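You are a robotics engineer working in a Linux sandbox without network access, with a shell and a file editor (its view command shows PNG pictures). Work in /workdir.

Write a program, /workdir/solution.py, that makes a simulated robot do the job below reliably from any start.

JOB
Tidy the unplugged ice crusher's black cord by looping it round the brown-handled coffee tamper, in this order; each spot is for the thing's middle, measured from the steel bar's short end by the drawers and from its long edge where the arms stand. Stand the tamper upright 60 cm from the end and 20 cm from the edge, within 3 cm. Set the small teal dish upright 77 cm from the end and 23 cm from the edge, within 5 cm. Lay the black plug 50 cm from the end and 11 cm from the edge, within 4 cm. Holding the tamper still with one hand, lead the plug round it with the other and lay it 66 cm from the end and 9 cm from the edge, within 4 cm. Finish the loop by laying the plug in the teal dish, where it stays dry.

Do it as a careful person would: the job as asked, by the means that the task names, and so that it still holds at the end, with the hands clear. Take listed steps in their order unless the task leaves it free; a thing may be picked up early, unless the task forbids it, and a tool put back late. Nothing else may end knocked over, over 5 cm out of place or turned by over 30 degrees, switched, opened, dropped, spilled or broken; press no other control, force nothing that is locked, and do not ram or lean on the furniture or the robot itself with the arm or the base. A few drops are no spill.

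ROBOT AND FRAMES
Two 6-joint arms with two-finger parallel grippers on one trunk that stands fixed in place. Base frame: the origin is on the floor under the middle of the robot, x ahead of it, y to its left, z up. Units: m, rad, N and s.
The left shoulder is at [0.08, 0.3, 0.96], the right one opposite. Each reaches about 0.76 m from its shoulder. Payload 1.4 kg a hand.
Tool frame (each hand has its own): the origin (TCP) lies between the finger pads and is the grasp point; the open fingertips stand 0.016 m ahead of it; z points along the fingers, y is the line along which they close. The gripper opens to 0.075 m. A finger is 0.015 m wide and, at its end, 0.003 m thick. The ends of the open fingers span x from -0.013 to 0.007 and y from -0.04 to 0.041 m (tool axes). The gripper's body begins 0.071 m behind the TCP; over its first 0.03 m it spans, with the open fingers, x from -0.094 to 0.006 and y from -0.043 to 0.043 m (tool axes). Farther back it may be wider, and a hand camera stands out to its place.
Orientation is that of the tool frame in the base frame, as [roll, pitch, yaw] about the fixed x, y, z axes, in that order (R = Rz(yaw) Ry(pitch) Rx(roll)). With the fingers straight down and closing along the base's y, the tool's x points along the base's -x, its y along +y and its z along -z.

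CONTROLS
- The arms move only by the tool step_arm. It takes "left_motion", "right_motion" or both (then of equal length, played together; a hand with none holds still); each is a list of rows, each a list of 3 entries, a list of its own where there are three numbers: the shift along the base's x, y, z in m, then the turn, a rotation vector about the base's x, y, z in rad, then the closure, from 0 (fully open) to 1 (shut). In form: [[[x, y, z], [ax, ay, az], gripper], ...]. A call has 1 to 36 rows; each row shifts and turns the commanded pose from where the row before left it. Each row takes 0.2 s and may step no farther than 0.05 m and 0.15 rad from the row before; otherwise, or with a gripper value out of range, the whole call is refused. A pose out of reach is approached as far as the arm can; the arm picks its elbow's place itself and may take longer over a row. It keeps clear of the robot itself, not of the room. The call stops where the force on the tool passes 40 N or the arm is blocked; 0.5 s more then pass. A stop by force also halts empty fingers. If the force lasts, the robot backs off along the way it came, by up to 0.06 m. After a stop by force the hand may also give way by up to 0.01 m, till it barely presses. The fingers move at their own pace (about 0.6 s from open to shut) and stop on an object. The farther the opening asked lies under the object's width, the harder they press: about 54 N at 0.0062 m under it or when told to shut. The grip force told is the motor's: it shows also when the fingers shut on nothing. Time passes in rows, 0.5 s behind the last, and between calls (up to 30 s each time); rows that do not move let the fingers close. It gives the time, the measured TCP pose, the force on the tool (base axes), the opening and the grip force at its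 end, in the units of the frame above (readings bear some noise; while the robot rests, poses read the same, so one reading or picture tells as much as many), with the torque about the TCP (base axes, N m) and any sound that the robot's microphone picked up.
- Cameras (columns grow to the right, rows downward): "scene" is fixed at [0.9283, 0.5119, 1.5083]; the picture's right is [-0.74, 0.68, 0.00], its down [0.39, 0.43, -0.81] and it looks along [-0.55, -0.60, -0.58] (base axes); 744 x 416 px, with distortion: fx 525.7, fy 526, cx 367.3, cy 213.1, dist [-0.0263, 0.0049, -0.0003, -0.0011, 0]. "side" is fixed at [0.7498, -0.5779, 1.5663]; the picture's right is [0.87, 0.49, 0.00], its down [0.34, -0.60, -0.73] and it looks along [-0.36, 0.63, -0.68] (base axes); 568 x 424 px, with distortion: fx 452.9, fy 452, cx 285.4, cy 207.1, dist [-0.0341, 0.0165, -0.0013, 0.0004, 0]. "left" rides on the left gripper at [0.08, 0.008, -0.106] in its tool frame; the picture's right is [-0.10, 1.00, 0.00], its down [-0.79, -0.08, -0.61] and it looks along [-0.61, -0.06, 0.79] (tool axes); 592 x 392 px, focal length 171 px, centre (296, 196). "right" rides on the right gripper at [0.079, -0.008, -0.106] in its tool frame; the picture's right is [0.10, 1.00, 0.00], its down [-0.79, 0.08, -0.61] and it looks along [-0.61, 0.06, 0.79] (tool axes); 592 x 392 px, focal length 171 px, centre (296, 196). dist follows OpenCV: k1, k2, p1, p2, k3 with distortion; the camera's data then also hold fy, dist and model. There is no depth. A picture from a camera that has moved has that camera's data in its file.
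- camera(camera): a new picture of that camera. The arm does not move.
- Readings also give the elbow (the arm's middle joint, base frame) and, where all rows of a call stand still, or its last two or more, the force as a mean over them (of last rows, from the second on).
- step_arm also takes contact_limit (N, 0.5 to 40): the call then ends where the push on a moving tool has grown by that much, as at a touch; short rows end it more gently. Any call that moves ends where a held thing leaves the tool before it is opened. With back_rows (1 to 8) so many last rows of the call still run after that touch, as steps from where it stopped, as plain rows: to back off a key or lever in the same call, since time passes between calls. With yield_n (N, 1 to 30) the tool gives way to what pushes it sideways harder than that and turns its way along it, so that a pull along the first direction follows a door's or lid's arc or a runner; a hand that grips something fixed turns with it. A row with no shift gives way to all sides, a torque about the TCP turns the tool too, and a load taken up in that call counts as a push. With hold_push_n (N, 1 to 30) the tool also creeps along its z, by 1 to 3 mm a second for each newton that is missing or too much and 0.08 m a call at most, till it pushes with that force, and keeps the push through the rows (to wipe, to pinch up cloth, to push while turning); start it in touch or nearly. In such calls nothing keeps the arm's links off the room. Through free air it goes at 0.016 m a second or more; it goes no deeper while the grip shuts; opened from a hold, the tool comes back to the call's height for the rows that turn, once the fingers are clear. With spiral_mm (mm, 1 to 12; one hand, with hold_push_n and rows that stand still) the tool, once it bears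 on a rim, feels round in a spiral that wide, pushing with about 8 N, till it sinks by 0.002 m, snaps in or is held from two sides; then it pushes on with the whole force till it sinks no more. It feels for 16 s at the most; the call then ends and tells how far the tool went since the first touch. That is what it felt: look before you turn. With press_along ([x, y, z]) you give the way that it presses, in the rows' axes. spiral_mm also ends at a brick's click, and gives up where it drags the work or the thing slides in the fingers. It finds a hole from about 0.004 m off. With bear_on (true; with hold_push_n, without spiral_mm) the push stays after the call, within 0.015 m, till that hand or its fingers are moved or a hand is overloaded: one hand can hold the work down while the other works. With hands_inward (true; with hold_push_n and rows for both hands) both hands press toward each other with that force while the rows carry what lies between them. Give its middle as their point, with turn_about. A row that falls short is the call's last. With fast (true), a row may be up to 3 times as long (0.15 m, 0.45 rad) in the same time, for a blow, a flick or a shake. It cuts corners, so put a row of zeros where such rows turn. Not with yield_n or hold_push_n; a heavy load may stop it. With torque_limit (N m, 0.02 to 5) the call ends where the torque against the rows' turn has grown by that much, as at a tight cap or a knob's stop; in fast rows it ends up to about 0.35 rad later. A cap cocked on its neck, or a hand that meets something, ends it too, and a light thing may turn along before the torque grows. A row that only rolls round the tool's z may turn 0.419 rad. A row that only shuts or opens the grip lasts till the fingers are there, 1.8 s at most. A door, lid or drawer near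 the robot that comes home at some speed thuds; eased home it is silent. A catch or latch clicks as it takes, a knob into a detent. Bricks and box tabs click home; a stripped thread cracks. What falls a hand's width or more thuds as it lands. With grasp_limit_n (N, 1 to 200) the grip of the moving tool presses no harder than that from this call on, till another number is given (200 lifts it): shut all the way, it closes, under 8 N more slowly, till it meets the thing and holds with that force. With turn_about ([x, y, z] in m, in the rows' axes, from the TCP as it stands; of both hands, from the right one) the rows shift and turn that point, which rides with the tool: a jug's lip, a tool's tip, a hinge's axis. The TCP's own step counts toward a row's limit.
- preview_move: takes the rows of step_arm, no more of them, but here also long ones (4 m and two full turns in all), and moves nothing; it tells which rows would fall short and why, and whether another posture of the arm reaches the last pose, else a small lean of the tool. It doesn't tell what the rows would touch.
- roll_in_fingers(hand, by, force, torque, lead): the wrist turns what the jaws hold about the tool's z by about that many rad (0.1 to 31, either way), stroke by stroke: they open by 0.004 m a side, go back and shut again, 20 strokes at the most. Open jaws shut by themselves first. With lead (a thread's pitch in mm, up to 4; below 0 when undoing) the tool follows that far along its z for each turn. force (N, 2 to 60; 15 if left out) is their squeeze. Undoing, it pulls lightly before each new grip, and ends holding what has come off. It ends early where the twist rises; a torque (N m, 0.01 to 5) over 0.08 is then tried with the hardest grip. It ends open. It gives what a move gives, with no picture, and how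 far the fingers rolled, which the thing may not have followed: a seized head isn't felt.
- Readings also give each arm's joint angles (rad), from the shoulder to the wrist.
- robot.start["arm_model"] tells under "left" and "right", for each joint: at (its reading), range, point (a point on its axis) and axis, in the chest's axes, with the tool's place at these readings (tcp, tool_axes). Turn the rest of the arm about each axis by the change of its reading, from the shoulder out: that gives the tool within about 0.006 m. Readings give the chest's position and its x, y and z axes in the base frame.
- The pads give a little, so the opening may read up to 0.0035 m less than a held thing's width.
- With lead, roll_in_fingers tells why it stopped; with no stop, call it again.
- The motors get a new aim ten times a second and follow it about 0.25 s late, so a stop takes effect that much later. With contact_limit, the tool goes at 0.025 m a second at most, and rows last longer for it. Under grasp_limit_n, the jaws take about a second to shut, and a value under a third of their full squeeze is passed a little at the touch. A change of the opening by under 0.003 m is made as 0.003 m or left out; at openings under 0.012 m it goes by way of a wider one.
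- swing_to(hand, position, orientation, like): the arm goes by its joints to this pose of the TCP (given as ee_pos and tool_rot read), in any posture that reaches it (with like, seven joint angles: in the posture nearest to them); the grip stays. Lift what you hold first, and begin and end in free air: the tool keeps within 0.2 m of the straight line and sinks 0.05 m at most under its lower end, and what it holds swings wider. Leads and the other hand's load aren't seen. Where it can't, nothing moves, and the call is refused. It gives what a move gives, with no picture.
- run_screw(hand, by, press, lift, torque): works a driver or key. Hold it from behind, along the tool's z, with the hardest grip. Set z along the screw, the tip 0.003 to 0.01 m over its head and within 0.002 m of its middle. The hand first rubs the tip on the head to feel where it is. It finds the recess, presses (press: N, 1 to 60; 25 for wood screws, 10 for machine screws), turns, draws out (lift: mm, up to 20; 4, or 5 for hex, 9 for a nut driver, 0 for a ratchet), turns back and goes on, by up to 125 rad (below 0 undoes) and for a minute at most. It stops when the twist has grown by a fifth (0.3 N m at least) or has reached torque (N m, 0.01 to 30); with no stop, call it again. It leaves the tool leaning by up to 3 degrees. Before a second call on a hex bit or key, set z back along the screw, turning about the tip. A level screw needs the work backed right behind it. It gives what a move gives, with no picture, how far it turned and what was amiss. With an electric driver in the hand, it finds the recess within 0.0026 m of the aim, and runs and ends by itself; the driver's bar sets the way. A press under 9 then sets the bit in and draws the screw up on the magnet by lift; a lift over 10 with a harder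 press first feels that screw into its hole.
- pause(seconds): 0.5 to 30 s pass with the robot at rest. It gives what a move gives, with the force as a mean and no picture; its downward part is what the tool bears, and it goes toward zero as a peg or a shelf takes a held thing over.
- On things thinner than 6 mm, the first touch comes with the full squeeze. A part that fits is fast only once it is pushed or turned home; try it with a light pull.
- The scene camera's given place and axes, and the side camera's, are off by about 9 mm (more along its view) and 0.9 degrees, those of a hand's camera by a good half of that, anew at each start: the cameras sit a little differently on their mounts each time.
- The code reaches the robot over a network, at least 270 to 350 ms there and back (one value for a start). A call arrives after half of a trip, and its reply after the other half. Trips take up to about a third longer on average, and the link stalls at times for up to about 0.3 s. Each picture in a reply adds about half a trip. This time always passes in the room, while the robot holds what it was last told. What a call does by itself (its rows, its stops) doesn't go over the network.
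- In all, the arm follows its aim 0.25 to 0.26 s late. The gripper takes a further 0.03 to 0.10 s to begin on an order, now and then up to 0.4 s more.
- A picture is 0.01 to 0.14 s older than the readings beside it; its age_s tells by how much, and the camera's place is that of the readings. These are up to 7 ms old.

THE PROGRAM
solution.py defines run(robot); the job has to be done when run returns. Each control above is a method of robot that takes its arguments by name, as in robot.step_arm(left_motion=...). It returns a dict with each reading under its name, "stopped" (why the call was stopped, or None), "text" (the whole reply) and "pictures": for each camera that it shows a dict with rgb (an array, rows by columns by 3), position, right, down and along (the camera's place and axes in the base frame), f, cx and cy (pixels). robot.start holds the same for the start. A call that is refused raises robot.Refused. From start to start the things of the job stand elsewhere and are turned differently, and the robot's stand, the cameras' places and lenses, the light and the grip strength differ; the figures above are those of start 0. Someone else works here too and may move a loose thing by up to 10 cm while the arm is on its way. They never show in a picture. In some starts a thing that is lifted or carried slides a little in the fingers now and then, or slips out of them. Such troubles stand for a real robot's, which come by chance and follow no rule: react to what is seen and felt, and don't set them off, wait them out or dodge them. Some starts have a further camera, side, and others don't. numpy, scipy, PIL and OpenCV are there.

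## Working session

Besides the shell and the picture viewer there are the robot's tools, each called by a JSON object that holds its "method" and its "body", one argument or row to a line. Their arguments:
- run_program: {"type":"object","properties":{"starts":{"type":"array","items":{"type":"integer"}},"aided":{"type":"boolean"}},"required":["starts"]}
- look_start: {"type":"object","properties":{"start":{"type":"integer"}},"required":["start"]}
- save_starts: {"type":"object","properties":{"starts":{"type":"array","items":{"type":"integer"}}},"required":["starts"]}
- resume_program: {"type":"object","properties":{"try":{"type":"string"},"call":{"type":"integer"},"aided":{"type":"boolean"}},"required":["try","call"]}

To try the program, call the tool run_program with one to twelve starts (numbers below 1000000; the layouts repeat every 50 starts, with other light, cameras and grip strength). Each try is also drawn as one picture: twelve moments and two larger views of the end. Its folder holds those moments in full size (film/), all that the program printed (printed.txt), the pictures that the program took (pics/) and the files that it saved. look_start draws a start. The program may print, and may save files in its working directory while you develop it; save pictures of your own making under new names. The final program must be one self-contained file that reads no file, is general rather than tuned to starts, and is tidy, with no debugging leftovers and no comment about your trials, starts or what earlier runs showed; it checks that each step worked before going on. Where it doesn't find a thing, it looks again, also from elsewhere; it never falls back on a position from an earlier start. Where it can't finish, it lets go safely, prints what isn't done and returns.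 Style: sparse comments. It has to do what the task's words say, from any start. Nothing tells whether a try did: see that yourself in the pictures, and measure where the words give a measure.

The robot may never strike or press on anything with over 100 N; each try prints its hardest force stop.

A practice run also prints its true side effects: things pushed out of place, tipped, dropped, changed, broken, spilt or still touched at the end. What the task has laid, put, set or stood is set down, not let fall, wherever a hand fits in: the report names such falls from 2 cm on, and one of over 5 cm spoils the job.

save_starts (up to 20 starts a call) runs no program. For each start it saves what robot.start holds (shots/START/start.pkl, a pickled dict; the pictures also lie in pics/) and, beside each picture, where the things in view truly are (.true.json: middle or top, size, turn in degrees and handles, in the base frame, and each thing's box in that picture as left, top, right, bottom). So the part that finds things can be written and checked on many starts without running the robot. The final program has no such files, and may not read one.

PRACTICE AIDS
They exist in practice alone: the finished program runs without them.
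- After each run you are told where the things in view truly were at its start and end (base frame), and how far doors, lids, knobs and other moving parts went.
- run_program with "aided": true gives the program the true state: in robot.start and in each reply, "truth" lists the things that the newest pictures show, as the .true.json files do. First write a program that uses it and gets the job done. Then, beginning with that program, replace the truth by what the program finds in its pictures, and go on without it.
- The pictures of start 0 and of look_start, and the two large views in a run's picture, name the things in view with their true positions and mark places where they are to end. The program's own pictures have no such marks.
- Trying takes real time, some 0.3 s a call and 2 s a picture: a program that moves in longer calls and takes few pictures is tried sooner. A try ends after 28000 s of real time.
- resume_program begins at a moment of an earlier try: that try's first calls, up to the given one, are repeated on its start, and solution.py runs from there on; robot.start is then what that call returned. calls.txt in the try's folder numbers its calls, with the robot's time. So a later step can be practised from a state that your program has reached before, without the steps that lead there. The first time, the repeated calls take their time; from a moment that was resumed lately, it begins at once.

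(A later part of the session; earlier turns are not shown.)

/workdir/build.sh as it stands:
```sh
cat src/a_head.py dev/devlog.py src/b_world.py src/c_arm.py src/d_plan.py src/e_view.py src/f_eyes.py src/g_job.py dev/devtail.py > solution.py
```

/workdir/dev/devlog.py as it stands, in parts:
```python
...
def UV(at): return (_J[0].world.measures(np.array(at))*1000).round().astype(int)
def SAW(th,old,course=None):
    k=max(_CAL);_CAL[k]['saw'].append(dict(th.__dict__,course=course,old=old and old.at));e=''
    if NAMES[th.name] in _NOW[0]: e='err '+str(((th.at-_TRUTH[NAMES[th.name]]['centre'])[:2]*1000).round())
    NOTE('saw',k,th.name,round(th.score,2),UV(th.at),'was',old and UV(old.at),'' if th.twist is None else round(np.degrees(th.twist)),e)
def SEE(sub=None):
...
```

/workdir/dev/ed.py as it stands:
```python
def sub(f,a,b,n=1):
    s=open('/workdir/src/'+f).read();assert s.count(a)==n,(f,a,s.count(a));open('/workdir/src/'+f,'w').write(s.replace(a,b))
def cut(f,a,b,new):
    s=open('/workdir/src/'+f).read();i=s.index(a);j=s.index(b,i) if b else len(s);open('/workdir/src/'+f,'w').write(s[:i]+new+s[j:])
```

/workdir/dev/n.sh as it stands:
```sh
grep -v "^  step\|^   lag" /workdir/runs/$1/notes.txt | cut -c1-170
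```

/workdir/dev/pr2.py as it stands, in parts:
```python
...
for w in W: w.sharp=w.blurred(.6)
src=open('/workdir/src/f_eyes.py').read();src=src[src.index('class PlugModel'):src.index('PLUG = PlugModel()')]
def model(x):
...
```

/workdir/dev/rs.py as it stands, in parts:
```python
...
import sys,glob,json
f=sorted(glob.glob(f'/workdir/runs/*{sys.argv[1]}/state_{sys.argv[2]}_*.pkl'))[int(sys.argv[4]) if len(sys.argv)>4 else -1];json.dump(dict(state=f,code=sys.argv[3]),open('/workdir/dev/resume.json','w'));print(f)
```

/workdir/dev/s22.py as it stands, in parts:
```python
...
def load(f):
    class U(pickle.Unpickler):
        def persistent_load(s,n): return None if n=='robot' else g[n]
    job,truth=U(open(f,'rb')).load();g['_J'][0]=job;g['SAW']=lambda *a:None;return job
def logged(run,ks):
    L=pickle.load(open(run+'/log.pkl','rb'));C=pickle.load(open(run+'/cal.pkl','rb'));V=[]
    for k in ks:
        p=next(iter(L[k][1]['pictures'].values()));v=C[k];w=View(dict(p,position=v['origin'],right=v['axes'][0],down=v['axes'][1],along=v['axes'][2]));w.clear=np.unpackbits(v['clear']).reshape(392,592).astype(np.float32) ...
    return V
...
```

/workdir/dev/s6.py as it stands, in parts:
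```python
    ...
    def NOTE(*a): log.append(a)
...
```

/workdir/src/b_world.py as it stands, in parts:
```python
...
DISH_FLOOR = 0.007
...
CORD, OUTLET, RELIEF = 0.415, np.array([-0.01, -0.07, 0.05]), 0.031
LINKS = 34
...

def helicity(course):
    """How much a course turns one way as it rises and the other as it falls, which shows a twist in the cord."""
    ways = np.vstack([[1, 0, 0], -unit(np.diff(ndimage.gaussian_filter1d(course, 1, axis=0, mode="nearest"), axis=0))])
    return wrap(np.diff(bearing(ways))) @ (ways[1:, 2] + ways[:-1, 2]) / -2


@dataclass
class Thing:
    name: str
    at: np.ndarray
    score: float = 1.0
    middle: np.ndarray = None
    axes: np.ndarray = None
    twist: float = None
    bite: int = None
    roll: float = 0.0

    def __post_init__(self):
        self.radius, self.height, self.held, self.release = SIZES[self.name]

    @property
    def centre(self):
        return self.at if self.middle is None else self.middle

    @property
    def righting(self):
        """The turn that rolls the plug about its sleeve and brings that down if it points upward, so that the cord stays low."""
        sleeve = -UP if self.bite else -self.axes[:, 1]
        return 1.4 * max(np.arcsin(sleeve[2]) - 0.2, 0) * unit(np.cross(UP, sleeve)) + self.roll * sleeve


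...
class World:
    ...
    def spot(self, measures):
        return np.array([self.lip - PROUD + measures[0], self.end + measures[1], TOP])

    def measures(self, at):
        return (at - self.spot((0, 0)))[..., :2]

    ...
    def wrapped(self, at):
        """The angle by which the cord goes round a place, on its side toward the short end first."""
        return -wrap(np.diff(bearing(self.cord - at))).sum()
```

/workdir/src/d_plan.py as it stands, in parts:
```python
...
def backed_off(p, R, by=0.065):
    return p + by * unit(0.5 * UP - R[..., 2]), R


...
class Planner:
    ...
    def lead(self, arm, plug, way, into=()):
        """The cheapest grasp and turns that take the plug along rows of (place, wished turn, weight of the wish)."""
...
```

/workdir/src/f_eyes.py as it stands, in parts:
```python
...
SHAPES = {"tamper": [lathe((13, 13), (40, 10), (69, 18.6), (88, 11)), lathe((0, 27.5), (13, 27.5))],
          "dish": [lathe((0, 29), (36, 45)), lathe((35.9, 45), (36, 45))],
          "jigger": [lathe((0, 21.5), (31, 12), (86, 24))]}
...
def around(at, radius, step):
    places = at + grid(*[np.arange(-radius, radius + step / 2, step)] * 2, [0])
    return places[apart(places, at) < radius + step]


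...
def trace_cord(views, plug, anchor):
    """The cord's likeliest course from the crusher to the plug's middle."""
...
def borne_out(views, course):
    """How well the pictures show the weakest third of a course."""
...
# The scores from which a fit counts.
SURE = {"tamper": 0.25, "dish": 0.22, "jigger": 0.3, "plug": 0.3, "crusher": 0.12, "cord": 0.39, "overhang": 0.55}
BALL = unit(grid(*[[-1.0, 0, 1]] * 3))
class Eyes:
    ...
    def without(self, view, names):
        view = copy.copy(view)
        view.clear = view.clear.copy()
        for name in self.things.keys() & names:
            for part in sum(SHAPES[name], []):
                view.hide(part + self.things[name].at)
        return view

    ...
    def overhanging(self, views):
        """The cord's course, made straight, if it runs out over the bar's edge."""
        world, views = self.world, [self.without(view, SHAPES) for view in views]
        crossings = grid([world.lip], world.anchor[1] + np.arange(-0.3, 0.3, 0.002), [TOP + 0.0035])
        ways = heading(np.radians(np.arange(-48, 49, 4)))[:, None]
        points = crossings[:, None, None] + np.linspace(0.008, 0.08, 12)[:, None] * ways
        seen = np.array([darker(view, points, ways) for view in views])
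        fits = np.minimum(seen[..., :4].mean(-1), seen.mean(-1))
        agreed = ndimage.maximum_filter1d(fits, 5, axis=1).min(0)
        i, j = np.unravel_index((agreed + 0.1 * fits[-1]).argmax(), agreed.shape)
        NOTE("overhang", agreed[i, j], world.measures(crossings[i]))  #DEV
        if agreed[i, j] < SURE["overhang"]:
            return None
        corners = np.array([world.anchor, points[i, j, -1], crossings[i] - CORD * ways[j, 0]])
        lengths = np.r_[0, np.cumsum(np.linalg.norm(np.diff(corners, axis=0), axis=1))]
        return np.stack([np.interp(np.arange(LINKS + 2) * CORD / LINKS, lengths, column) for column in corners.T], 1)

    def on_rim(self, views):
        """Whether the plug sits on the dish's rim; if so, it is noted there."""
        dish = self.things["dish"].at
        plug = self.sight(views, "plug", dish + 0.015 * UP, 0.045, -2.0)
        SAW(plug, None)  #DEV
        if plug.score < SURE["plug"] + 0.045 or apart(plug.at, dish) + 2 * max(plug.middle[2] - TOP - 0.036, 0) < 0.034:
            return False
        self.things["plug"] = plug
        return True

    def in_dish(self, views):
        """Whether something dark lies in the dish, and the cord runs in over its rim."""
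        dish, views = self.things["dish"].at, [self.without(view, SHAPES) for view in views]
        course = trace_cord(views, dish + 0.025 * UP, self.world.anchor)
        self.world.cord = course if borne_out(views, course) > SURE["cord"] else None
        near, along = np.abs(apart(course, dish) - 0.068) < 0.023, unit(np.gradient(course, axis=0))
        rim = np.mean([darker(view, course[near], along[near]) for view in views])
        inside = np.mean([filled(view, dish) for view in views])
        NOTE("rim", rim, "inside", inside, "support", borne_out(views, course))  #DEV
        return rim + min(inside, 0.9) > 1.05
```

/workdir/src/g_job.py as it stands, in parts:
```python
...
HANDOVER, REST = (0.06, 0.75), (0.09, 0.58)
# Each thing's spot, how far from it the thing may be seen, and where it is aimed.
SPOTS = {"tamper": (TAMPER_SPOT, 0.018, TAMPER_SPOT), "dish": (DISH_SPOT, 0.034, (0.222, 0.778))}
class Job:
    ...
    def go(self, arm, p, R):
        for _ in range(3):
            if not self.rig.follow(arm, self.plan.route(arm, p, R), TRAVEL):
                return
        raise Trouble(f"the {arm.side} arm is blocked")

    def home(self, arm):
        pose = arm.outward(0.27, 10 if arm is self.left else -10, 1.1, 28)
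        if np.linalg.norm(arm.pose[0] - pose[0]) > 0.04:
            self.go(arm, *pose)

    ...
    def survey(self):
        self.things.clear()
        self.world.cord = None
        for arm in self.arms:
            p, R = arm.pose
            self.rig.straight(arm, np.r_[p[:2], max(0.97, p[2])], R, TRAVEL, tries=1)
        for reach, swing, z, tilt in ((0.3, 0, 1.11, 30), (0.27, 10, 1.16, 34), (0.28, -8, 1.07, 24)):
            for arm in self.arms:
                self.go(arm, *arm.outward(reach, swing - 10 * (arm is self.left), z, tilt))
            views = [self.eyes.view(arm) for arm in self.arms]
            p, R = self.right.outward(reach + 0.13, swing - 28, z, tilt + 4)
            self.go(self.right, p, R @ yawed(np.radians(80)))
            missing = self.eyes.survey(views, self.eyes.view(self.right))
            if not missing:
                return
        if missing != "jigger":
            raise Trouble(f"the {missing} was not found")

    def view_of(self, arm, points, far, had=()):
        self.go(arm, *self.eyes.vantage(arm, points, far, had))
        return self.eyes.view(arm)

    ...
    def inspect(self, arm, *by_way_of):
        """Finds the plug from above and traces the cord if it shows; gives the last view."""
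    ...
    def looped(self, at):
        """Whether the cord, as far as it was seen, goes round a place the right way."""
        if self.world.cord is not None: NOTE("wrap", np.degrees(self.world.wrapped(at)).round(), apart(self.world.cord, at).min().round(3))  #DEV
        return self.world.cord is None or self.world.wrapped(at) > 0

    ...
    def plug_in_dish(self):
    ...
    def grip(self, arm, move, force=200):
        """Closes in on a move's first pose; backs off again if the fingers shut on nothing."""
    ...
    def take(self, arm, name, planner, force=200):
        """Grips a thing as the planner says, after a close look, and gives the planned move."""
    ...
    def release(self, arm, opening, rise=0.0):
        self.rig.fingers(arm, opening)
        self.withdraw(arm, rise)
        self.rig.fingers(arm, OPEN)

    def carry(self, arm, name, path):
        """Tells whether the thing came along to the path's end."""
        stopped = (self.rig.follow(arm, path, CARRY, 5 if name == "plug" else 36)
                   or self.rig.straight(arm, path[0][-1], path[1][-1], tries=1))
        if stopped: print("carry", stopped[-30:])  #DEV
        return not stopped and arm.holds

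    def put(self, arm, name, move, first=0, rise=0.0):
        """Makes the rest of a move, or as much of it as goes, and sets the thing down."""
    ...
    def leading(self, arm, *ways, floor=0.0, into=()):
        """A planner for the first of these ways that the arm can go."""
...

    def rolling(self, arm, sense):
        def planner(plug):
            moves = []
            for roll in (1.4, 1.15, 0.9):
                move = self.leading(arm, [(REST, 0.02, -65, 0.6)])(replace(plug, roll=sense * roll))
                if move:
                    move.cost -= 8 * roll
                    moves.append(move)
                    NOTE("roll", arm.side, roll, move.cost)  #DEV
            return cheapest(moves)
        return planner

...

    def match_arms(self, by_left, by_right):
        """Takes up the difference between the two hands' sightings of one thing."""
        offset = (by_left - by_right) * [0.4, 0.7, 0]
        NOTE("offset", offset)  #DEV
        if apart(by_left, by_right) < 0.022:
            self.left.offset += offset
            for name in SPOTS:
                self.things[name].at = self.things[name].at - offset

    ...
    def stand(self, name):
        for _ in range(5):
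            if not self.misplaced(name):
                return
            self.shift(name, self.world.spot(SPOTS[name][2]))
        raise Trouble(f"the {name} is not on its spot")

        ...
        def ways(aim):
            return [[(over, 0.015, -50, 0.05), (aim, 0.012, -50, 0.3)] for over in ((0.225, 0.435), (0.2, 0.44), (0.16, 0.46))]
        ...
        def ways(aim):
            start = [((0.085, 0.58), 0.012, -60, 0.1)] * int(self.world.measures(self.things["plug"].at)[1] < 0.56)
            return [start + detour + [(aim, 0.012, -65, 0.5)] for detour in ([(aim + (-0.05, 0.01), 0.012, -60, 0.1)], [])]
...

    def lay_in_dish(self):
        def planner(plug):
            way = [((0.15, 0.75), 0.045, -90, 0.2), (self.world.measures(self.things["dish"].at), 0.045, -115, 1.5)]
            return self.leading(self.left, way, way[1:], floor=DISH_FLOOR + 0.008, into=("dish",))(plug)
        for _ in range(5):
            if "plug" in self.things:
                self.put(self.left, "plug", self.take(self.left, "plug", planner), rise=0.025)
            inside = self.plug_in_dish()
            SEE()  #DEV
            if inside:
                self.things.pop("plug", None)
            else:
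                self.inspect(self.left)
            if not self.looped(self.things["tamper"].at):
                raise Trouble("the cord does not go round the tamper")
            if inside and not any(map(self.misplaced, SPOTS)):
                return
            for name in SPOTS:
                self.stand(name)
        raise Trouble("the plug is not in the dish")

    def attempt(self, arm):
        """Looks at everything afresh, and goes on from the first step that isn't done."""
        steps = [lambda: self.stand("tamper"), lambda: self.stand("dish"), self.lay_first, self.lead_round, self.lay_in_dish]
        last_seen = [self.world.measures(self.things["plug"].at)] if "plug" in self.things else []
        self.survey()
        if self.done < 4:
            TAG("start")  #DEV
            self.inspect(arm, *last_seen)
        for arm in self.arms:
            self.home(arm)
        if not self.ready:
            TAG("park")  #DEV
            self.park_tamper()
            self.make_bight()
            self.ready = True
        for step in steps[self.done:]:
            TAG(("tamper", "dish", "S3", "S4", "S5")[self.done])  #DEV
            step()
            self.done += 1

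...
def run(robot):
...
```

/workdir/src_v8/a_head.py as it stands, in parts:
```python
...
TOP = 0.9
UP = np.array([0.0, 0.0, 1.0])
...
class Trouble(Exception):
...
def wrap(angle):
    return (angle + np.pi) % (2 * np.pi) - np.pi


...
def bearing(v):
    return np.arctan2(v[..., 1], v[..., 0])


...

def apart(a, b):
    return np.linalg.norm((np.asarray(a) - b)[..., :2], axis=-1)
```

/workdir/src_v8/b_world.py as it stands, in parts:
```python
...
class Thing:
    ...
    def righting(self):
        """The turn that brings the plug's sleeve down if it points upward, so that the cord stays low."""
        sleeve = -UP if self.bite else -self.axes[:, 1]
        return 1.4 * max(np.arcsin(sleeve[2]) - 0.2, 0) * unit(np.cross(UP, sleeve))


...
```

```bash
cd /workdir && cp src/g_job.py /tmp/g_roll.py && cat > /tmp/e.py <<'EOF'
import sys;sys.path.insert(0,'/workdir/dev')
from ed import *
cut('b_world.py','def helicity(course):','@dataclass','')
sub('b_world.py','''    roll: float = 0.0
''','')
sub('b_world.py','''rolls the plug about its sleeve and brings that down''','''brings the plug's sleeve down''')
sub('b_world.py',''' + self.roll * sleeve''','')
cut('g_job.py','    def rolling(self','    def match_arms','')
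sub('g_job.py','''    def lay_in_dish(self):''','''    def dress(self):
        """Pinches the cord where it stands high, and lays it down where it belongs in the loop."""
        world, cord, moves = self.world, self.world.cord, {}
        corners = np.array([world.anchor, *(self.things["tamper"].at + LOOP), self.things["dish"].at])
        loop = spaced(corners, np.linspace(0, 1, LINKS + 3))
        for bite in range(8, LINKS - 7, 2):
            part = Thing("cord", cord[bite], middle=cord[bite], twist=0.0, bite=bite)
            spin = wrap(bearing(loop[bite + 1] - loop[bite - 1]) - bearing(cord[bite + 1] - cord[bite - 1]))
            way = np.array([np.r_[cord[bite], 0, 0]] * 2 + [np.r_[loop[bite, :2], z, spin, 0.5] for z in (TOP + 0.03, TOP + 0.012)])
            for arm in self.arms:
                move = cord[bite, 2] > TOP + 0.05 and self.plan.lead(arm, part, way)
                if move:
                    move.cost += 100 * (TOP - cord[bite, 2]) + 0.15 * abs(bite - 17)
                    moves[move.cost] = arm, move
                    NOTE("dress", arm.side, bite, move.cost)  #DEV
        if moves:
            arm, move = moves[min(moves)]
            self.home(self.arms[arm is self.left])
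            self.go(arm, *backed_off(move.p[0], move.R[0]))
            if self.grip(arm, move):
                self.carry(arm, "plug", move.part(1, len(move.p)))
                SEE("pinch")  #DEV
                self.release(arm, move.opening)
            self.home(arm)

    def lay_in_dish(self):''')
sub('g_job.py','''# Each thing's spot,''','''# The cord's place round the tamper.
LOOP = np.array([(0.06, -0.075, 0.01), (-0.01, -0.065, 0), (-0.06, -0.015, 0), (-0.05, 0.06, 0), (-0.005, 0.13, 0.04)])
# Each thing's spot,''')
sub('a_head.py','''def apart(a, b):''','''def spaced(corners, shares):
    """Points at these shares of the way along a line with corners."""
    lengths = np.r_[0, np.cumsum(np.linalg.norm(np.diff(corners, axis=0), axis=1))]
    return np.stack([np.interp(shares * lengths[-1], lengths, column) for column in corners.T], 1)


def apart(a, b):''')
EOF
python3 /tmp/e.py && sh build.sh && cat > /tmp/code.txt <<'EOF'
job.lay_in_dish()
for i in range(3):
    job.home(job.left);V=[]
    pts=np.vstack([around(job.things['tamper'].at+[0.02,dy,.05],.08,.03) for dy in(-.06,0,.1)])
    for far in(.3,.28,.3): V.append(job.view_of(job.right,pts,far,V))
    M=[job.eyes.without(v,SHAPES) for v in V];c=job.world.cord=trace_cord(M,job.things['dish'].at+.025*UP,job.world.anchor);SAW(job.things['dish'],None,c)
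    job.home(job.right);SEE('look');print('sup',round(borne_out(M,c),2),(1000*(c[2:35:3,2]-TOP)).round(),'wrap',round(np.degrees(job.world.wrapped(job.things['tamper'].at))),UV(_TRUTH['ice crusher cord']['centre']),round(1000*(_TRUTH['ice crusher cord']['centre'][2]-TOP)))
    if i==2 or c[:,2].max()<TOP+.07: break
    job.dress()
SEE()
EOF
python3 dev/rs.py 042_start279 S5 "$(cat /tmp/code.txt)"
```

```text
/workdir/runs/042_start279/state_S5_226.pkl
```

{"method": "resume_program", "body": {
  "try": "runs/042_start279",
  "call": 226,
  "aided": true
}}

```text
start 279: the program ran to its end; ended at 575 s after 81 calls; force stops 0; side effects: none; picture: runs/046_start279/film.png
truly, at the start (base frame, m): coffee tamper middle [0.456, -0.019, 0.944], turned -100.0 degrees; steel bar top top [0.73, 0.45, 0.9], turned -90.0 degrees; olive dish middle [0.618, 0.289, 0.918], turned 30.0 degrees; ice crusher plug middle [0.6, -0.316, 0.921], turned 123.0 degrees; copper jigger middle [0.45, -0.4, 0.943], turned 90.0 degrees; spoon drawer middle [0.573, -0.4, 0.722], slid to 0.0 (shut 0.0, open 0.46); juice carton middle [0.462, 0.328, 0.596], turned -89.0 degrees; juice carton middle [0.465, 0.238, 0.596], turned -92.0 degrees; ice crusher cord middle [0.657, -0.192, 0.962]; juice carton middle [0.462, 0.121, 0.596], turned -93.0 degrees; ice maker flap middle [0.341, 0.665, 0.671], turned to -0.0 degrees (shut 0.0, open 95.0); juice cupboard door middle [0.36, 0.139, 0.474], turned to 0.0 degrees (shut 0.0, open 105.0)
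truly, at the end (base frame, m): coffee tamper middle [0.558, -0.094, 0.944], turned -100.0 degrees; steel bar top top [0.73, 0.45, 0.9], turned -90.0 degrees; olive dish middle [0.578, 0.105, 0.918], turned 41.0 degrees; ice crusher plug middle [0.575, 0.091, 0.935], turned -27.0 degrees; copper jigger middle [0.45, -0.4, 0.943], turned 90.0 degrees; ice crusher cord middle [0.559, -0.069, 0.952]; teaspoon middle [0.442, -0.275, 0.692], turned -78.0 degrees
truly, parts that move: spoon drawer slides from 0 (shut) to 460 (open) mm: 0 at the start, 0 to 0 on the way, 0 at the end; ice maker flap turns from 0 (shut) to 95 (open) degrees: -0 at the start, -0 to -0 on the way, -0 at the end; juice cupboard door turns from 0 (shut) to 105 (open) degrees: 0 at the start, 0 to 0 on the way, 0 at the end; ice crusher hopper drawer slides from 0 (shut) to 170 (open) mm: 0 at the start, 0 to 0 on the way, 0 at the end
arch [218 622] 98
sup 0.38 [ 41.  54.  70.  89. 108. 108. 104.  89.  66.  41.  31.] wrap -121 [211 640] 73
sup 0.44 [ 49.  60.  78.  93. 102. 101.  83.  62.  40.  39.  39.] wrap -118 [207 632] 63
sup 0.4 [57. 66. 84. 89. 84. 64. 45. 31. 24. 24. 31.] wrap 242 [204 620] 52
S5 true [220 784  35] tamper [203 599] dish [223 798]
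```

```bash
cd /workdir && sh dev/n.sh 046_start279 | grep "^dress" | tr '\n' ';' | cut -c1-600; S=320 R=.26 python3 dev/zc.py 046_start279:7-18
```

```text
dress left 18 1.638;dress left 20 -2.559;dress left 22 -4.547;dress left 24 0.581;dress left 18 -1.042;dress left 20 -2.455;dress left 22 -0.2;dress left 24 5.758;
```

View /workdir/view/m.png

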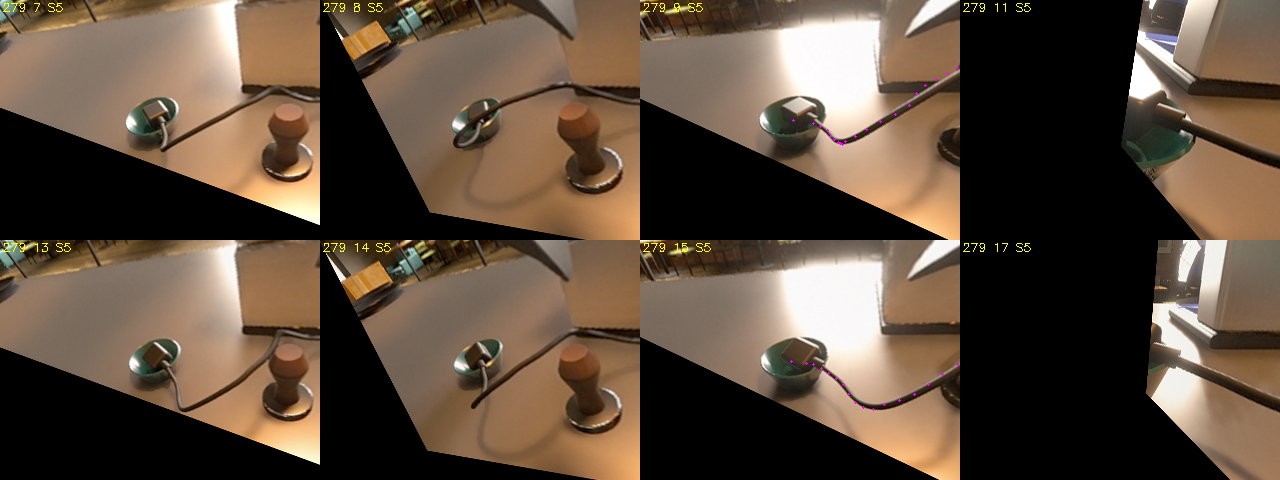

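```bash
cd /workdir/dev && cat > s34.py <<'EOF'
from s22 import *
import glob
from multiprocessing import Pool
def one(run):
    try: L=pickle.load(open(run+'/log.pkl','rb'));C=pickle.load(open(run+'/cal.pkl','rb'))
    except Exception: return
    T={t['name']:t for e in L for t in e[1].get('truth') or []}
    if not T or L[-1][0]!='S5' or 'steel bar top' not in T: return
    c=T['steel bar top']['top'];e=Eyes.__new__(Eyes);e.world=w=World(c[0]-.36,c[1]-1.143);w.crusher=w.spot((.335,.593));e.things=w.things
    st=sorted(glob.glob(run+'/state_S5*'))
    if not st: return
    try: j=load(st[-1]);w.crusher=j.world.crusher
    except Exception: pass
    for n in SHAPES: e.things[n]=Thing(n,[s['at'] for k in sorted(C) for s in C[k]['saw'] if s['name']==n and s['score']>.25][-1])
    V=[e.without(v,SHAPES) for v in logged(run,sorted(C)[-2:])];w.cord=c=trace_cord(V,e.things['dish'].at+.025*UP,w.anchor)
    t=e.things['tamper'].at;near=apart(c,t)<apart(c,t).min()+.03
    return round(1000*(T['ice crusher cord']['centre'][2]-TOP)),run[14:17]+run[-3:],round(borne_out(V,c),2),round(1000*(c[:,2].mean()-TOP)),round(1000*(c[:,2].max()-TOP)),round(1000*(c[near,2].mean()-TOP)),round(np.degrees(w.wrapped(t))),round(1000*apart(c,t).min())
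R=sorted(r for r in Pool(2).map(one,sorted(sum((glob.glob(f'/workdir/runs/{a}*') for a in sys.argv[1:]),[]))) if r)
print('true run sup mean max near wrap gap');print('\n'.join(' | '.join('%2d %s %.2f %3d %3d %3d %4d %2d'%r for r in R[i::(len(R)+1)//2]) for i in range((len(R)+1)//2)))
EOF
OMP_NUM_THREADS=1 python3 s34.py 03[1245] 04[0-3]
```

```text
true run sup mean max near wrap gap
16 034237 0.43  16  40   9  242 62 | 41 032230 0.28  34  66  46  246 39
16 040243 0.53  13  32   5  245 55 | 43 031296 0.49  41  63  60  242 19
19 041242 0.47  16  42  12  236 54 | 44 035236 0.14  31  63  31 -118 12
20 042277 0.30  19  37   5  246 38 | 44 041260 0.33  43  81  54  241 38
21 032228 0.36  21  49  12  243 51 | 47 031254 0.14  28  47  21 -117 61
21 042283 0.47  19  39  17  250 56 | 47 031295 0.33  31  44  30 -114 76
22 041249 0.35  21  46   9  244 51 | 47 041250 0.35  24  53  47 -109 34
23 041247 0.41  35  52  32  251 52 | 47 042255 0.33  37  68  47 -115  1
23 041248 0.42  18  48   6  245 57 | 51 043266 0.33  53  79  59  249  3
24 040239 0.42  35  46  24  251 43 | 52 041267 0.36  24  44  21 -105 72
24 040240 0.26  25  45  18  247 22 | 55 042254 0.14  19  52  14 -121 92
24 040241 0.32  18  42   9  246 31 | 56 043254 0.34  59  80  70  250 19
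26 042253 0.25  28  42  22  242 20 | 59 043279 0.34  43  77  47 -116 59
33 034238 0.53  29  54  31  245 47 | 60 043262 0.31  63 124 107 -119 19
34 032226 0.42  31  47  30  249 46 | 61 034231 0.42  46  71  51  244 42
35 035234 0.56  35  49  23  254 24 | 62 032223 0.49  57  75  67  254 35
36 040244 0.14  17  49   4 -115 53 | 63 042262 0.39  57  98  96 -113  5
36 041263 0.42  29  46  24  247 39 | 69 042266 0.38  77 125  78 -119 20
38 034235 0.36  35  57  21  249 24 | 70 032225 0.49  40  61  54  241 11
39 034232 0.12  19  41  13 -119 55 | 72 035233 0.48  69  95  79  239 47
41 032224 0.10  18  49  19 -109 28 | 73 042279 0.33  69  98  86 -113  7
```

```bash
cd /workdir && cat > /tmp/e.py <<'EOF'
import sys;sys.path.insert(0,'/workdir/dev')
from ed import *
cut('g_job.py','    def dress(self):','    def attempt(self','''    def loop_is_low(self):
        """Traces the finished loop; tells whether it lies round the tamper below its top, as far as it shows."""
        world, tamper = self.world, self.things["tamper"]
        points = np.vstack([around(tamper.at + (0.03, along, 0.05), 0.08, 0.04) for along in (-0.06, 0, 0.11)])
        for arm in (self.right, self.left):
            views = []
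            self.home(self.mate(arm))
            for far in (0.3, 0.28, 0.32):
                views.append(self.view_of(arm, points, far, views))
            if self.eyes.follow_loop(views):
                gaps = apart(world.cord, tamper.at)
                height = world.cord[gaps < gaps.min() + 0.03, 2].mean() - TOP
                print("loop", arm.side, round(1000 * height), round(1000 * (world.cord[:, 2].max() - TOP)), round(np.degrees(world.wrapped(tamper.at))), _TRUTH and round(1000 * (_TRUTH["ice crusher cord"]["centre"][2] - TOP)))  #DEV
                return self.looped(tamper.at) and height < 0.8 * tamper.height
        return True

    def dress(self):
        """Pinches the cord where it stands high, and lays it down in its place in the loop."""
        world, cord, moves = self.world, self.world.cord, []
        loop = spaced(np.array([world.anchor, *(self.things["tamper"].at + LOOP), self.things["dish"].at]), LINKS + 3)
        for arm in self.arms:
            self.home(arm)
        for bite in range(9, LINKS - 8, 2):
            at, place = cord[bite], loop[bite, :2]
            spin = wrap(bearing(loop[bite + 1] - loop[bite - 1]) - bearing(cord[bite + 1] - cord[bite - 1]))
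            way = np.array([[*at, 0, 0]] * 2 + [[*place, z, spin, 0.3] for z in (at[2], TOP + 0.02, TOP + 0.009)])
            for arm in self.arms if at[2] > TOP + 0.06 else ():
                move = self.plan.lead(arm, Thing("cord", at, middle=at, twist=0.0, bite=bite), way)
                if move:
                    moves.append((move.cost - 150 * at[2] + 0.15 * abs(bite - LINKS / 2), arm, move))
                    NOTE("dress", arm.side, bite, move.cost, moves[-1][0])  #DEV
        if not moves:
            raise Trouble("the cord could not be laid down round the tamper")
        _, arm, move = min(moves, key=lambda option: option[0])
        self.go(arm, *backed_off(move.p[0], move.R[0]))
        if self.grip(arm, move):
            self.carry(arm, "plug", move.part(1, len(move.p)))
            SEE("pinch")  #DEV
            self.release(arm, move.opening)
        self.home(self.right)

    def lay_in_dish(self):
        def planner(plug):
            way = [((0.15, 0.75), 0.045, -90, 0.2), (self.world.measures(self.things["dish"].at), 0.045, -115, 1.5)]
            return self.leading(self.left, way, way[1:], floor=DISH_FLOOR + 0.008, into=("dish",))(plug)
        for _ in range(5):
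            if "plug" in self.things:
                self.put(self.left, "plug", self.take(self.left, "plug", planner), rise=0.025)
            inside = self.plug_in_dish()
            SEE()  #DEV
            if inside:
                self.things.pop("plug", None)
            else:
                self.inspect(self.left)
            if inside and not any(map(self.misplaced, SPOTS)):
                return
            for name in SPOTS:
                self.stand(name)
        raise Trouble("the plug is not in the dish")

    def finish_loop(self):
        for spare in reversed(range(4)):
            self.lay_in_dish()
            if self.loop_is_low():
                return
            if spare:
                self.dress()
        raise Trouble("the cord does not lie round the tamper")

''')
sub('g_job.py','self.lead_round, self.lay_in_dish]','self.lead_round, self.finish_loop]')
sub('g_job.py','self.home(self.mate(arm))','self.home(self.left if arm is self.right else self.right)')
cut('a_head.py','def spaced(','def apart','''def spaced(corners, count):
    """Points evenly spaced along a line with corners."""
    lengths = np.r_[0, np.cumsum(np.linalg.norm(np.diff(corners, axis=0), axis=1))]
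    return np.stack([np.interp(np.linspace(0, lengths[-1], count), lengths, column) for column in corners.T], 1)


''')
cut('f_eyes.py','        corners = np.array([world.anchor, points','    def on_rim','''        inner = points[i, j, -1]
        rest = CORD * (LINKS + 1) / LINKS - np.linalg.norm(inner - world.anchor)
        return spaced(np.array([world.anchor, inner, inner - rest * ways[j, 0]]), LINKS + 2)

''')
sub('f_eyes.py','''        self.world.cord = course if borne_out(views, course) > SURE["cord"] else None
''','''        self.world.cord = None
''')
open('/workdir/src/f_eyes.py','a').write('''
    def follow_loop(self, views):
        """Traces the cord to the dish; tells whether the pictures bear it out."""
        views = [self.without(view, SHAPES) for view in views]
        course = trace_cord(views, self.things["dish"].at + 0.025 * UP, self.world.anchor)
        NOTE("loop support", borne_out(views, course)); SAW(self.things["dish"], None, course)  #DEV
        self.world.cord = course if borne_out(views, course) > SURE["loop"] else None
        return self.world.cord is not None
''')
sub('f_eyes.py','"cord": 0.39,','"cord": 0.39, "loop": 0.35,')
EOF
python3 /tmp/e.py && sh build.sh && for r in 262 266 255; do python3 dev/rs.py 042_start$r S5 "job.finish_loop()" 0; done;  python3 dev/rs.py 042_start262 S5 "job.finish_loop()"
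```

```text
/workdir/runs/042_start262/state_S5_217.pkl
/workdir/runs/042_start266/state_S5_358.pkl
/workdir/runs/042_start255/state_S5_322.pkl
/workdir/runs/042_start262/state_S5_217.pkl
```

{"method": "run_program", "body": {
  "starts": [262,266,279,255,281],
  "aided": true
}}

```text
start 262: the program ran to its end; ended at 576 s after 300 calls; force stops 0; side effects: none; picture: runs/047_start262/film.png
truly, at the start (base frame, m): coffee tamper middle [0.49, -0.011, 0.944], turned -141.0 degrees; steel bar top top [0.78, 0.45, 0.9], turned -90.0 degrees; olive dish middle [0.618, 0.172, 0.918], turned -47.0 degrees; ice crusher plug middle [0.659, -0.305, 0.919], turned 83.0 degrees; copper jigger middle [0.5, -0.4, 0.943], turned 90.0 degrees; juice carton middle [0.512, 0.328, 0.596], turned -89.0 degrees; spoon drawer middle [0.623, -0.4, 0.722], slid to 0.0 (shut 0.0, open 0.46); juice carton middle [0.515, 0.238, 0.596], turned -92.0 degrees; ice crusher cord middle [0.703, -0.234, 0.953]; ice maker flap middle [0.391, 0.665, 0.671], turned to -0.0 degrees (shut 0.0, open 95.0)
truly, at the end (base frame, m): coffee tamper middle [0.608, -0.086, 0.944], turned -138.0 degrees; steel bar top top [0.78, 0.45, 0.9], turned -90.0 degrees; olive dish middle [0.63, 0.096, 0.918], turned -35.0 degrees; ice crusher plug middle [0.638, 0.09, 0.928], turned -41.0 degrees; copper jigger middle [0.5, -0.4, 0.943], turned 90.0 degrees; ice crusher cord middle [0.623, -0.045, 0.979]; lid middle [0.515, 0.238, 0.711], turned -92.0 degrees
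truly, parts that move: spoon drawer slides from 0 (shut) to 460 (open) mm: 0 at the start, 0 to 0 on the way, 0 at the end; ice maker flap turns from 0 (shut) to 95 (open) degrees: -0 at the start, -0 to -0 on the way, -0 at the end; ice crusher hopper drawer slides from 0 (shut) to 170 (open) mm: 0 at the start, 0 to 0 on the way, 0 at the end
start [253 377] th -13 true [254 388  19]
hand0 [ 97 739] th -123 true [ 98 752  21]
bend [ 87 565] th -92 true [ 89 577  21]
arch [214 631] 140
loop right 109 124 -116 79
Stopped: the cord could not be laid down round the tamper
loop right 109 123 -118 79
Stopped: the cord could not be laid down round the tamper
loop right 112 126 -116 79
Stopped: the cord could not be laid down round the tamper
Not done: lay it in the dish
S3 [122 485] th -60 true [122 497  19]
S4 [104 651] th -97 true [104 660  20]
S5 true [233 783  28] tamper [203 607] dish [225 789]

start 266: the program ran to its end; ended at 754 s after 371 calls; force stops 0; side effects: none; picture: runs/047_start266/film.png
truly, at the start (base frame, m): coffee tamper middle [0.504, 0.114, 0.944], turned -2.0 degrees; steel bar top top [0.78, 0.4, 0.9], turned -90.0 degrees; olive dish middle [0.586, 0.256, 0.918], turned 60.0 degrees; ice crusher plug middle [0.634, -0.315, 0.921], turned 115.0 degrees; copper jigger middle [0.5, -0.45, 0.943], turned 90.0 degrees; juice carton middle [0.512, 0.278, 0.596], turned -89.0 degrees; juice carton middle [0.515, 0.188, 0.596], turned -92.0 degrees; ice maker flap middle [0.391, 0.615, 0.671], turned to -0.0 degrees (shut 0.0, open 95.0); spoon drawer middle [0.623, -0.45, 0.722], slid to 0.0 (shut 0.0, open 0.46); ice crusher cord middle [0.699, -0.23, 0.962]; juice carton middle [0.512, 0.071, 0.596], turned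 -93.0 degrees
truly, at the end (base frame, m): coffee tamper middle [0.606, -0.155, 0.944], turned 2.0 degrees; steel bar top top [0.78, 0.4, 0.9], turned -90.0 degrees; olive dish middle [0.626, 0.025, 0.918], turned 42.0 degrees; ice crusher plug middle [0.627, 0.019, 0.927], turned -39.0 degrees; copper jigger middle [0.5, -0.45, 0.943], turned 90.0 degrees; ice crusher cord middle [0.614, -0.109, 0.978]; lid middle [0.512, 0.278, 0.711], turned -89.0 degrees
truly, parts that move: ice maker flap turns from 0 (shut) to 95 (open) degrees: -0 at the start, -0 to -0 on the way, -0 at the end; spoon drawer slides from 0 (shut) to 460 (open) mm: 0 at the start, 0 to 0 on the way, 0 at the end; ice crusher hopper drawer slides from 0 (shut) to 170 (open) mm: 0 at the start, 0 to 0 on the way, 0 at the end; napkin drawer slides from 0 (shut) to 460 (open) mm: 0 at the start, 0 to 0 on the way, 0 at the end
start [231 427] th 22 true [229 428  21]
hand0 [136 563] th -44 true [137 568  20]
hand1 [133 628] th -61 true [135 630  20]
hand2 [103 715] th -78 true [ 95 714  21]
bend [ 75 564] th -73 true [ 74 563  20]
arch [212 620] 128
loop right 100 132 -112 78
Stopped: the cord could not be laid down round the tamper
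loop right 98 132 -114 78
Stopped: the cord could not be laid down round the tamper
loop right 95 129 -114 78
Stopped: the cord could not be laid down round the tamper
Not done: lay it in the dish
S3 [112 488] th -60 true [112 489  20]
S4 [ 86 661] th -81 true [ 84 653  21]
S5 true [222 762  27] tamper [201 588] dish [221 768]

start 279: the program ran to its end; ended at 512 s after 256 calls; force stops 0; side effects: none; picture: runs/047_start279/film.png
truly, at the start (base frame, m): coffee tamper middle [0.456, -0.019, 0.944], turned -100.0 degrees; steel bar top top [0.73, 0.45, 0.9], turned -90.0 degrees; olive dish middle [0.618, 0.289, 0.918], turned 30.0 degrees; ice crusher plug middle [0.6, -0.316, 0.921], turned 123.0 degrees; copper jigger middle [0.45, -0.4, 0.943], turned 90.0 degrees; spoon drawer middle [0.573, -0.4, 0.722], slid to 0.0 (shut 0.0, open 0.46); juice carton middle [0.462, 0.328, 0.596], turned -89.0 degrees; juice carton middle [0.465, 0.238, 0.596], turned -92.0 degrees; ice crusher cord middle [0.657, -0.192, 0.962]; juice carton middle [0.462, 0.121, 0.596], turned -93.0 degrees; ice maker flap middle [0.341, 0.665, 0.671], turned to -0.0 degrees (shut 0.0, open 95.0); juice cupboard door middle [0.36, 0.139, 0.474], turned to 0.0 degrees (shut 0.0, open 105.0)
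truly, at the end (base frame, m): coffee tamper middle [0.556, -0.095, 0.944], turned -100.0 degrees; steel bar top top [0.73, 0.45, 0.9], turned -90.0 degrees; olive dish middle [0.57, 0.091, 0.918], turned 33.0 degrees; ice crusher plug middle [0.569, 0.093, 0.927], turned -148.0 degrees; copper jigger middle [0.45, -0.4, 0.943], turned 90.0 degrees; ice crusher cord middle [0.559, -0.069, 0.963]; teaspoon middle [0.442, -0.275, 0.692], turned -78.0 degrees
truly, parts that move: spoon drawer slides from 0 (shut) to 460 (open) mm: 0 at the start, 0 to 0 on the way, 0 at the end; ice maker flap turns from 0 (shut) to 95 (open) degrees: -0 at the start, -0 to -0 on the way, -0 at the end; juice cupboard door turns from 0 (shut) to 105 (open) degrees: 0 at the start, 0 to 0 on the way, 0 at the end; ice crusher hopper drawer slides from 0 (shut) to 170 (open) mm: 0 at the start, 0 to 0 on the way, 0 at the end; napkin drawer slides from 0 (shut) to 460 (open) mm: 0 at the start, 0 to 0 on the way, 0 at the end
start [248 375] th 34 true [245 377  21]
hand0 [ 82 758] th -60 true [ 79 762  18]
bend [ 82 582] th -101 true [ 77 586  18]
arch [210 610] 132
loop right 51 104 245 63
S3 [101 492] th -83 true [ 97 496  21]
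S4 [108 672] th -116 true [103 673  18]
S5 [226 781] th -104 true [214 786  27] tamper [201 598] dish [215 784]

start 255: the program ran to its end; ended at 1229 s after 522 calls; force stops 0; side effects: none; picture: runs/047_start255/film.png
truly, at the start (base frame, m): coffee tamper middle [0.507, 0.002, 0.944], turned -143.0 degrees; steel bar top top [0.78, 0.45, 0.9], turned -90.0 degrees; olive dish middle [0.657, 0.281, 0.918], turned 51.0 degrees; ice crusher plug middle [0.652, -0.191, 0.919], turned 9.0 degrees; copper jigger middle [0.5, -0.4, 0.943], turned 90.0 degrees; ice crusher cord middle [0.63, -0.201, 0.923]; juice carton middle [0.512, 0.328, 0.596], turned -89.0 degrees; spoon drawer middle [0.623, -0.4, 0.722], slid to 0.0 (shut 0.0, open 0.46); ice maker flap middle [0.391, 0.665, 0.671], turned to -0.0 degrees (shut 0.0, open 95.0)
truly, at the end (base frame, m): coffee tamper middle [0.542, 0.23, 0.944], turned -144.0 degrees; steel bar top top [0.78, 0.45, 0.9], turned -90.0 degrees; olive dish middle [0.657, 0.281, 0.918], turned 51.0 degrees; ice crusher plug middle [0.388, -0.188, 0.877], turned -75.0 degrees; copper jigger middle [0.5, -0.4, 0.943], turned 90.0 degrees; ice crusher cord middle [0.545, -0.162, 0.934]; lid middle [0.512, 0.328, 0.711], turned -89.0 degrees; lid middle [0.515, 0.238, 0.711], turned -92.0 degrees
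truly, parts that move: spoon drawer slides from 0 (shut) to 460 (open) mm: 0 at the start, 0 to 0 on the way, 0 at the end; ice maker flap turns from 0 (shut) to 95 (open) degrees: -0 at the start, -0 to -0 on the way, -0 at the end; ice crusher hopper drawer slides from 0 (shut) to 170 (open) mm: 0 at the start, 0 to 0 on the way, 0 at the end
start [253 498] th 278 true [247 502  19]
hand0 [149 683] th 140 true [138 647  18]
carry fell short
hand1 [ 94 625] th 188 true [ 88 627  18]
carry fell short
hand2 [ 91 610] th 187 true [ 82 613  18]
carry fell short
hand3 [ 91 605] th 184 true [ 81 607  18]
carry fell short
hand4 [ 90 613] th 185 true [ 82 615  18]
carry fell short
hand5 [ 85 633] th 185 true [ 77 636  18]
carry fell short
hand6 [ 81 588] th -167 true [ 75 589  18]
Stopped: the cord could not be unwound
start [ 82 589] th 192 true [ 75 589  18]
missed hand0 0.005
missed hand0 0.0047
missed hand0 0.0035
missed hand0 0.005
missed hand0 0.005
carry fell short
hand0 [ 77 502] th 203 true [ 74 508  22]
missed hand1 0.0037
carry fell short
hand1 [ 87 465] th 382 true [ 81 477  22]
carry fell short
Stopped: the plug is not to be seen where it can be taken
Stopped: the plug was not found
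Not done: stand the tamper; set the dish; lay the plug on its first spot; lead it round the tamper; lay it in the dish

start 281: the program ran to its end; ended at 506 s after 260 calls; force stops 0; side effects: none; picture: runs/047_start281/film.png
truly, at the start (base frame, m): coffee tamper middle [0.533, 0.015, 0.944], turned 73.0 degrees; steel bar top top [0.78, 0.5, 0.9], turned -90.0 degrees; olive dish middle [0.513, 0.263, 0.918], turned 63.0 degrees; ice crusher plug middle [0.688, -0.127, 0.921], turned -91.0 degrees; copper jigger middle [0.5, -0.35, 0.943], turned 90.0 degrees; fork middle [0.504, -0.463, 0.696], turned -108.0 degrees; spoon drawer middle [0.623, -0.35, 0.722], slid to 0.0 (shut 0.0, open 0.46); juice carton middle [0.515, 0.288, 0.596], turned -92.0 degrees; juice carton middle [0.512, 0.378, 0.596], turned -89.0 degrees; juice carton middle [0.512, 0.171, 0.596], turned -93.0 degrees; ice crusher cord middle [0.62, -0.066, 0.914]; bar spoon middle [0.661, -0.32, 0.689], turned -97.0 degrees; juice cupboard door middle [0.41, 0.189, 0.474], turned to 0.0 degrees (shut 0.0, open 105.0)
truly, at the end (base frame, m): coffee tamper middle [0.613, -0.044, 0.944], turned 16.0 degrees; steel bar top top [0.78, 0.5, 0.9], turned -90.0 degrees; olive dish middle [0.628, 0.138, 0.918], turned 70.0 degrees; ice crusher plug middle [0.626, 0.138, 0.927], turned -107.0 degrees; copper jigger middle [0.5, -0.35, 0.943], turned 90.0 degrees
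truly, parts that move: spoon drawer slides from 0 (shut) to 460 (open) mm: 0 at the start, 0 to 0 on the way, 0 at the end; juice cupboard door turns from 0 (shut) to 105 (open) degrees: 0 at the start, 0 to 0 on the way, 0 at the end; ice crusher hopper drawer slides from 0 (shut) to 170 (open) mm: 0 at the start, 0 to 0 on the way, 0 at the end; napkin drawer slides from 0 (shut) to 460 (open) mm: 0 at the start, 0 to 0 on the way, 0 at the end
start [282 509] th 172 true [283 516  21]
hand0 [ 94 730] th 78 true [ 91 739  21]
bend [ 85 595] th -80 true [ 81 601  18]
arch [215 592] 64
loop right 56 64 244 45
S3 [120 491] th -61 true [117 495  18]
S4 [ 94 669] th -82 true [ 92 675  18]
S5 [229 778] th -112 true [221 781  27] tamper [208 599] dish [223 781]
```

```bash
cd /workdir && awk '/== hand1/{f=1} /== hand3/{exit} f' runs/047_start255/notes.txt | grep -v "way fails\|^bite\|^  step left" | cut -c1-150 | awk '/^twists/{t=$0;next} /^plan/{print t} {print}' | head -64 | tail -58; S=320 python3 dev/sc.py 047_start255:hand
```

```text
== hand1 call 84
twists [140. 130. -10. -10.  30.  30.] lean [ 0.  0. 21. 21.  0.  0.] 7.816
plan plug left 7.816 tilt 52.0 y [-0.395  0.911 -0.12 ]
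saw 22 plug 0.27 [149 645] was [149 683] 32 err [7. 1.]
overhang 0.25 [0.015 0.571]
saw 23 plug 0.29 [146 644] was [149 683] 215 err [4. 0.]
overhang 0.25 [0.015 0.467]
saw 24 plug 0.37 [148 643] was [149 683] 214 err [ 6. -1.]
twists [214. 204.  24.  24.  84.  84.] lean [ 0.  0. 56. 56. 35. 35.] 11.11
plan plug left 11.11 tilt 52.0 y [-0.337  0.925 -0.175]
saw 25 plug 0.31 [150 635] was [148 643] 224 err [ 6. -1.]
   lag [-0.001 -0.001 -0.01 ]
   lag [-0.    0.   -0.01]
   lag [ 0.004  0.002 -0.01 ]
   lag [ 0.006  0.004 -0.   ]
   lag [ 0.027  0.005 -0.002]
   lag [ 0.062  0.002 -0.008]
saw 28 plug 0.41 [ 95 626] was [ 45 654] 182 err [3. 2.]
saw 30 plug 0.49 [ 96 626] was [ 95 626] 184 err [4. 2.]
cord 0.59 -180 plug 184
saw 30 plug 0.49 [ 96 626] was None 184 err [4. 2.]
saw 31 plug 0.47 [ 94 626] was [ 96 626] 187 err [3. 2.]
cord 0.59 -180 plug 187
saw 31 plug 0.47 [ 94 626] was None 187 err [3. 2.]
saw 32 plug 0.46 [ 94 626] was [ 94 626] 188 err [2. 2.]
cord 0.48 -172 plug 188
saw 32 plug 0.46 [ 94 626] was None 188 err [2. 2.]
saw 33 plug 0.45 [ 94 625] was [ 94 626] 188 err [3. 1.]
cord 0.57 -172 plug 188
saw 33 plug 0.45 [ 94 625] was None 188 err [3. 1.]
hand1 [ 94 625] th 188 true [ 88 627  18]
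== hand2 call 126
twists [188. 178.  18.  18.  58.  58.] lean [ 0.  0. 43. 43. 29. 29.] 9.323
plan plug left 9.323 tilt 40.0 y [-0.147  0.988 -0.036]
saw 35 plug 0.35 [ 94 615] was [ 94 625] 179 err [ 2. -4.]
   lag [-0.004  0.004 -0.011]
   lag [ 0.007  0.008 -0.011]
   lag [ 0.035  0.017 -0.011]
saw 38 plug 0.38 [ 89 607] was [ 86 658] 183 err [ 3. -3.]
saw 40 plug 0.46 [ 91 612] was [ 89 607] 185 err [5. 2.]
cord 0.68 -180 plug 185
saw 40 plug 0.46 [ 91 612] was None 185 err [5. 2.]
saw 41 plug 0.46 [ 90 610] was [ 91 612] 185 err [5. 0.]
cord 0.59 -172 plug 185
saw 41 plug 0.46 [ 90 610] was None 185 err [5. 0.]
saw 42 plug 0.46 [ 90 608] was [ 90 610] 183 err [ 4. -2.]
cord 0.52 -180 plug 183
saw 42 plug 0.46 [ 90 608] was None 183 err [ 4. -2.]
saw 43 plug 0.44 [ 91 610] was [ 90 608] 187 err [ 5. -0.]
cord 0.48 -180 plug 187
saw 43 plug 0.44 [ 91 610] was None 187 err [ 5. -0.]
hand2 [ 91 610] th 187 true [ 82 613  18]
```

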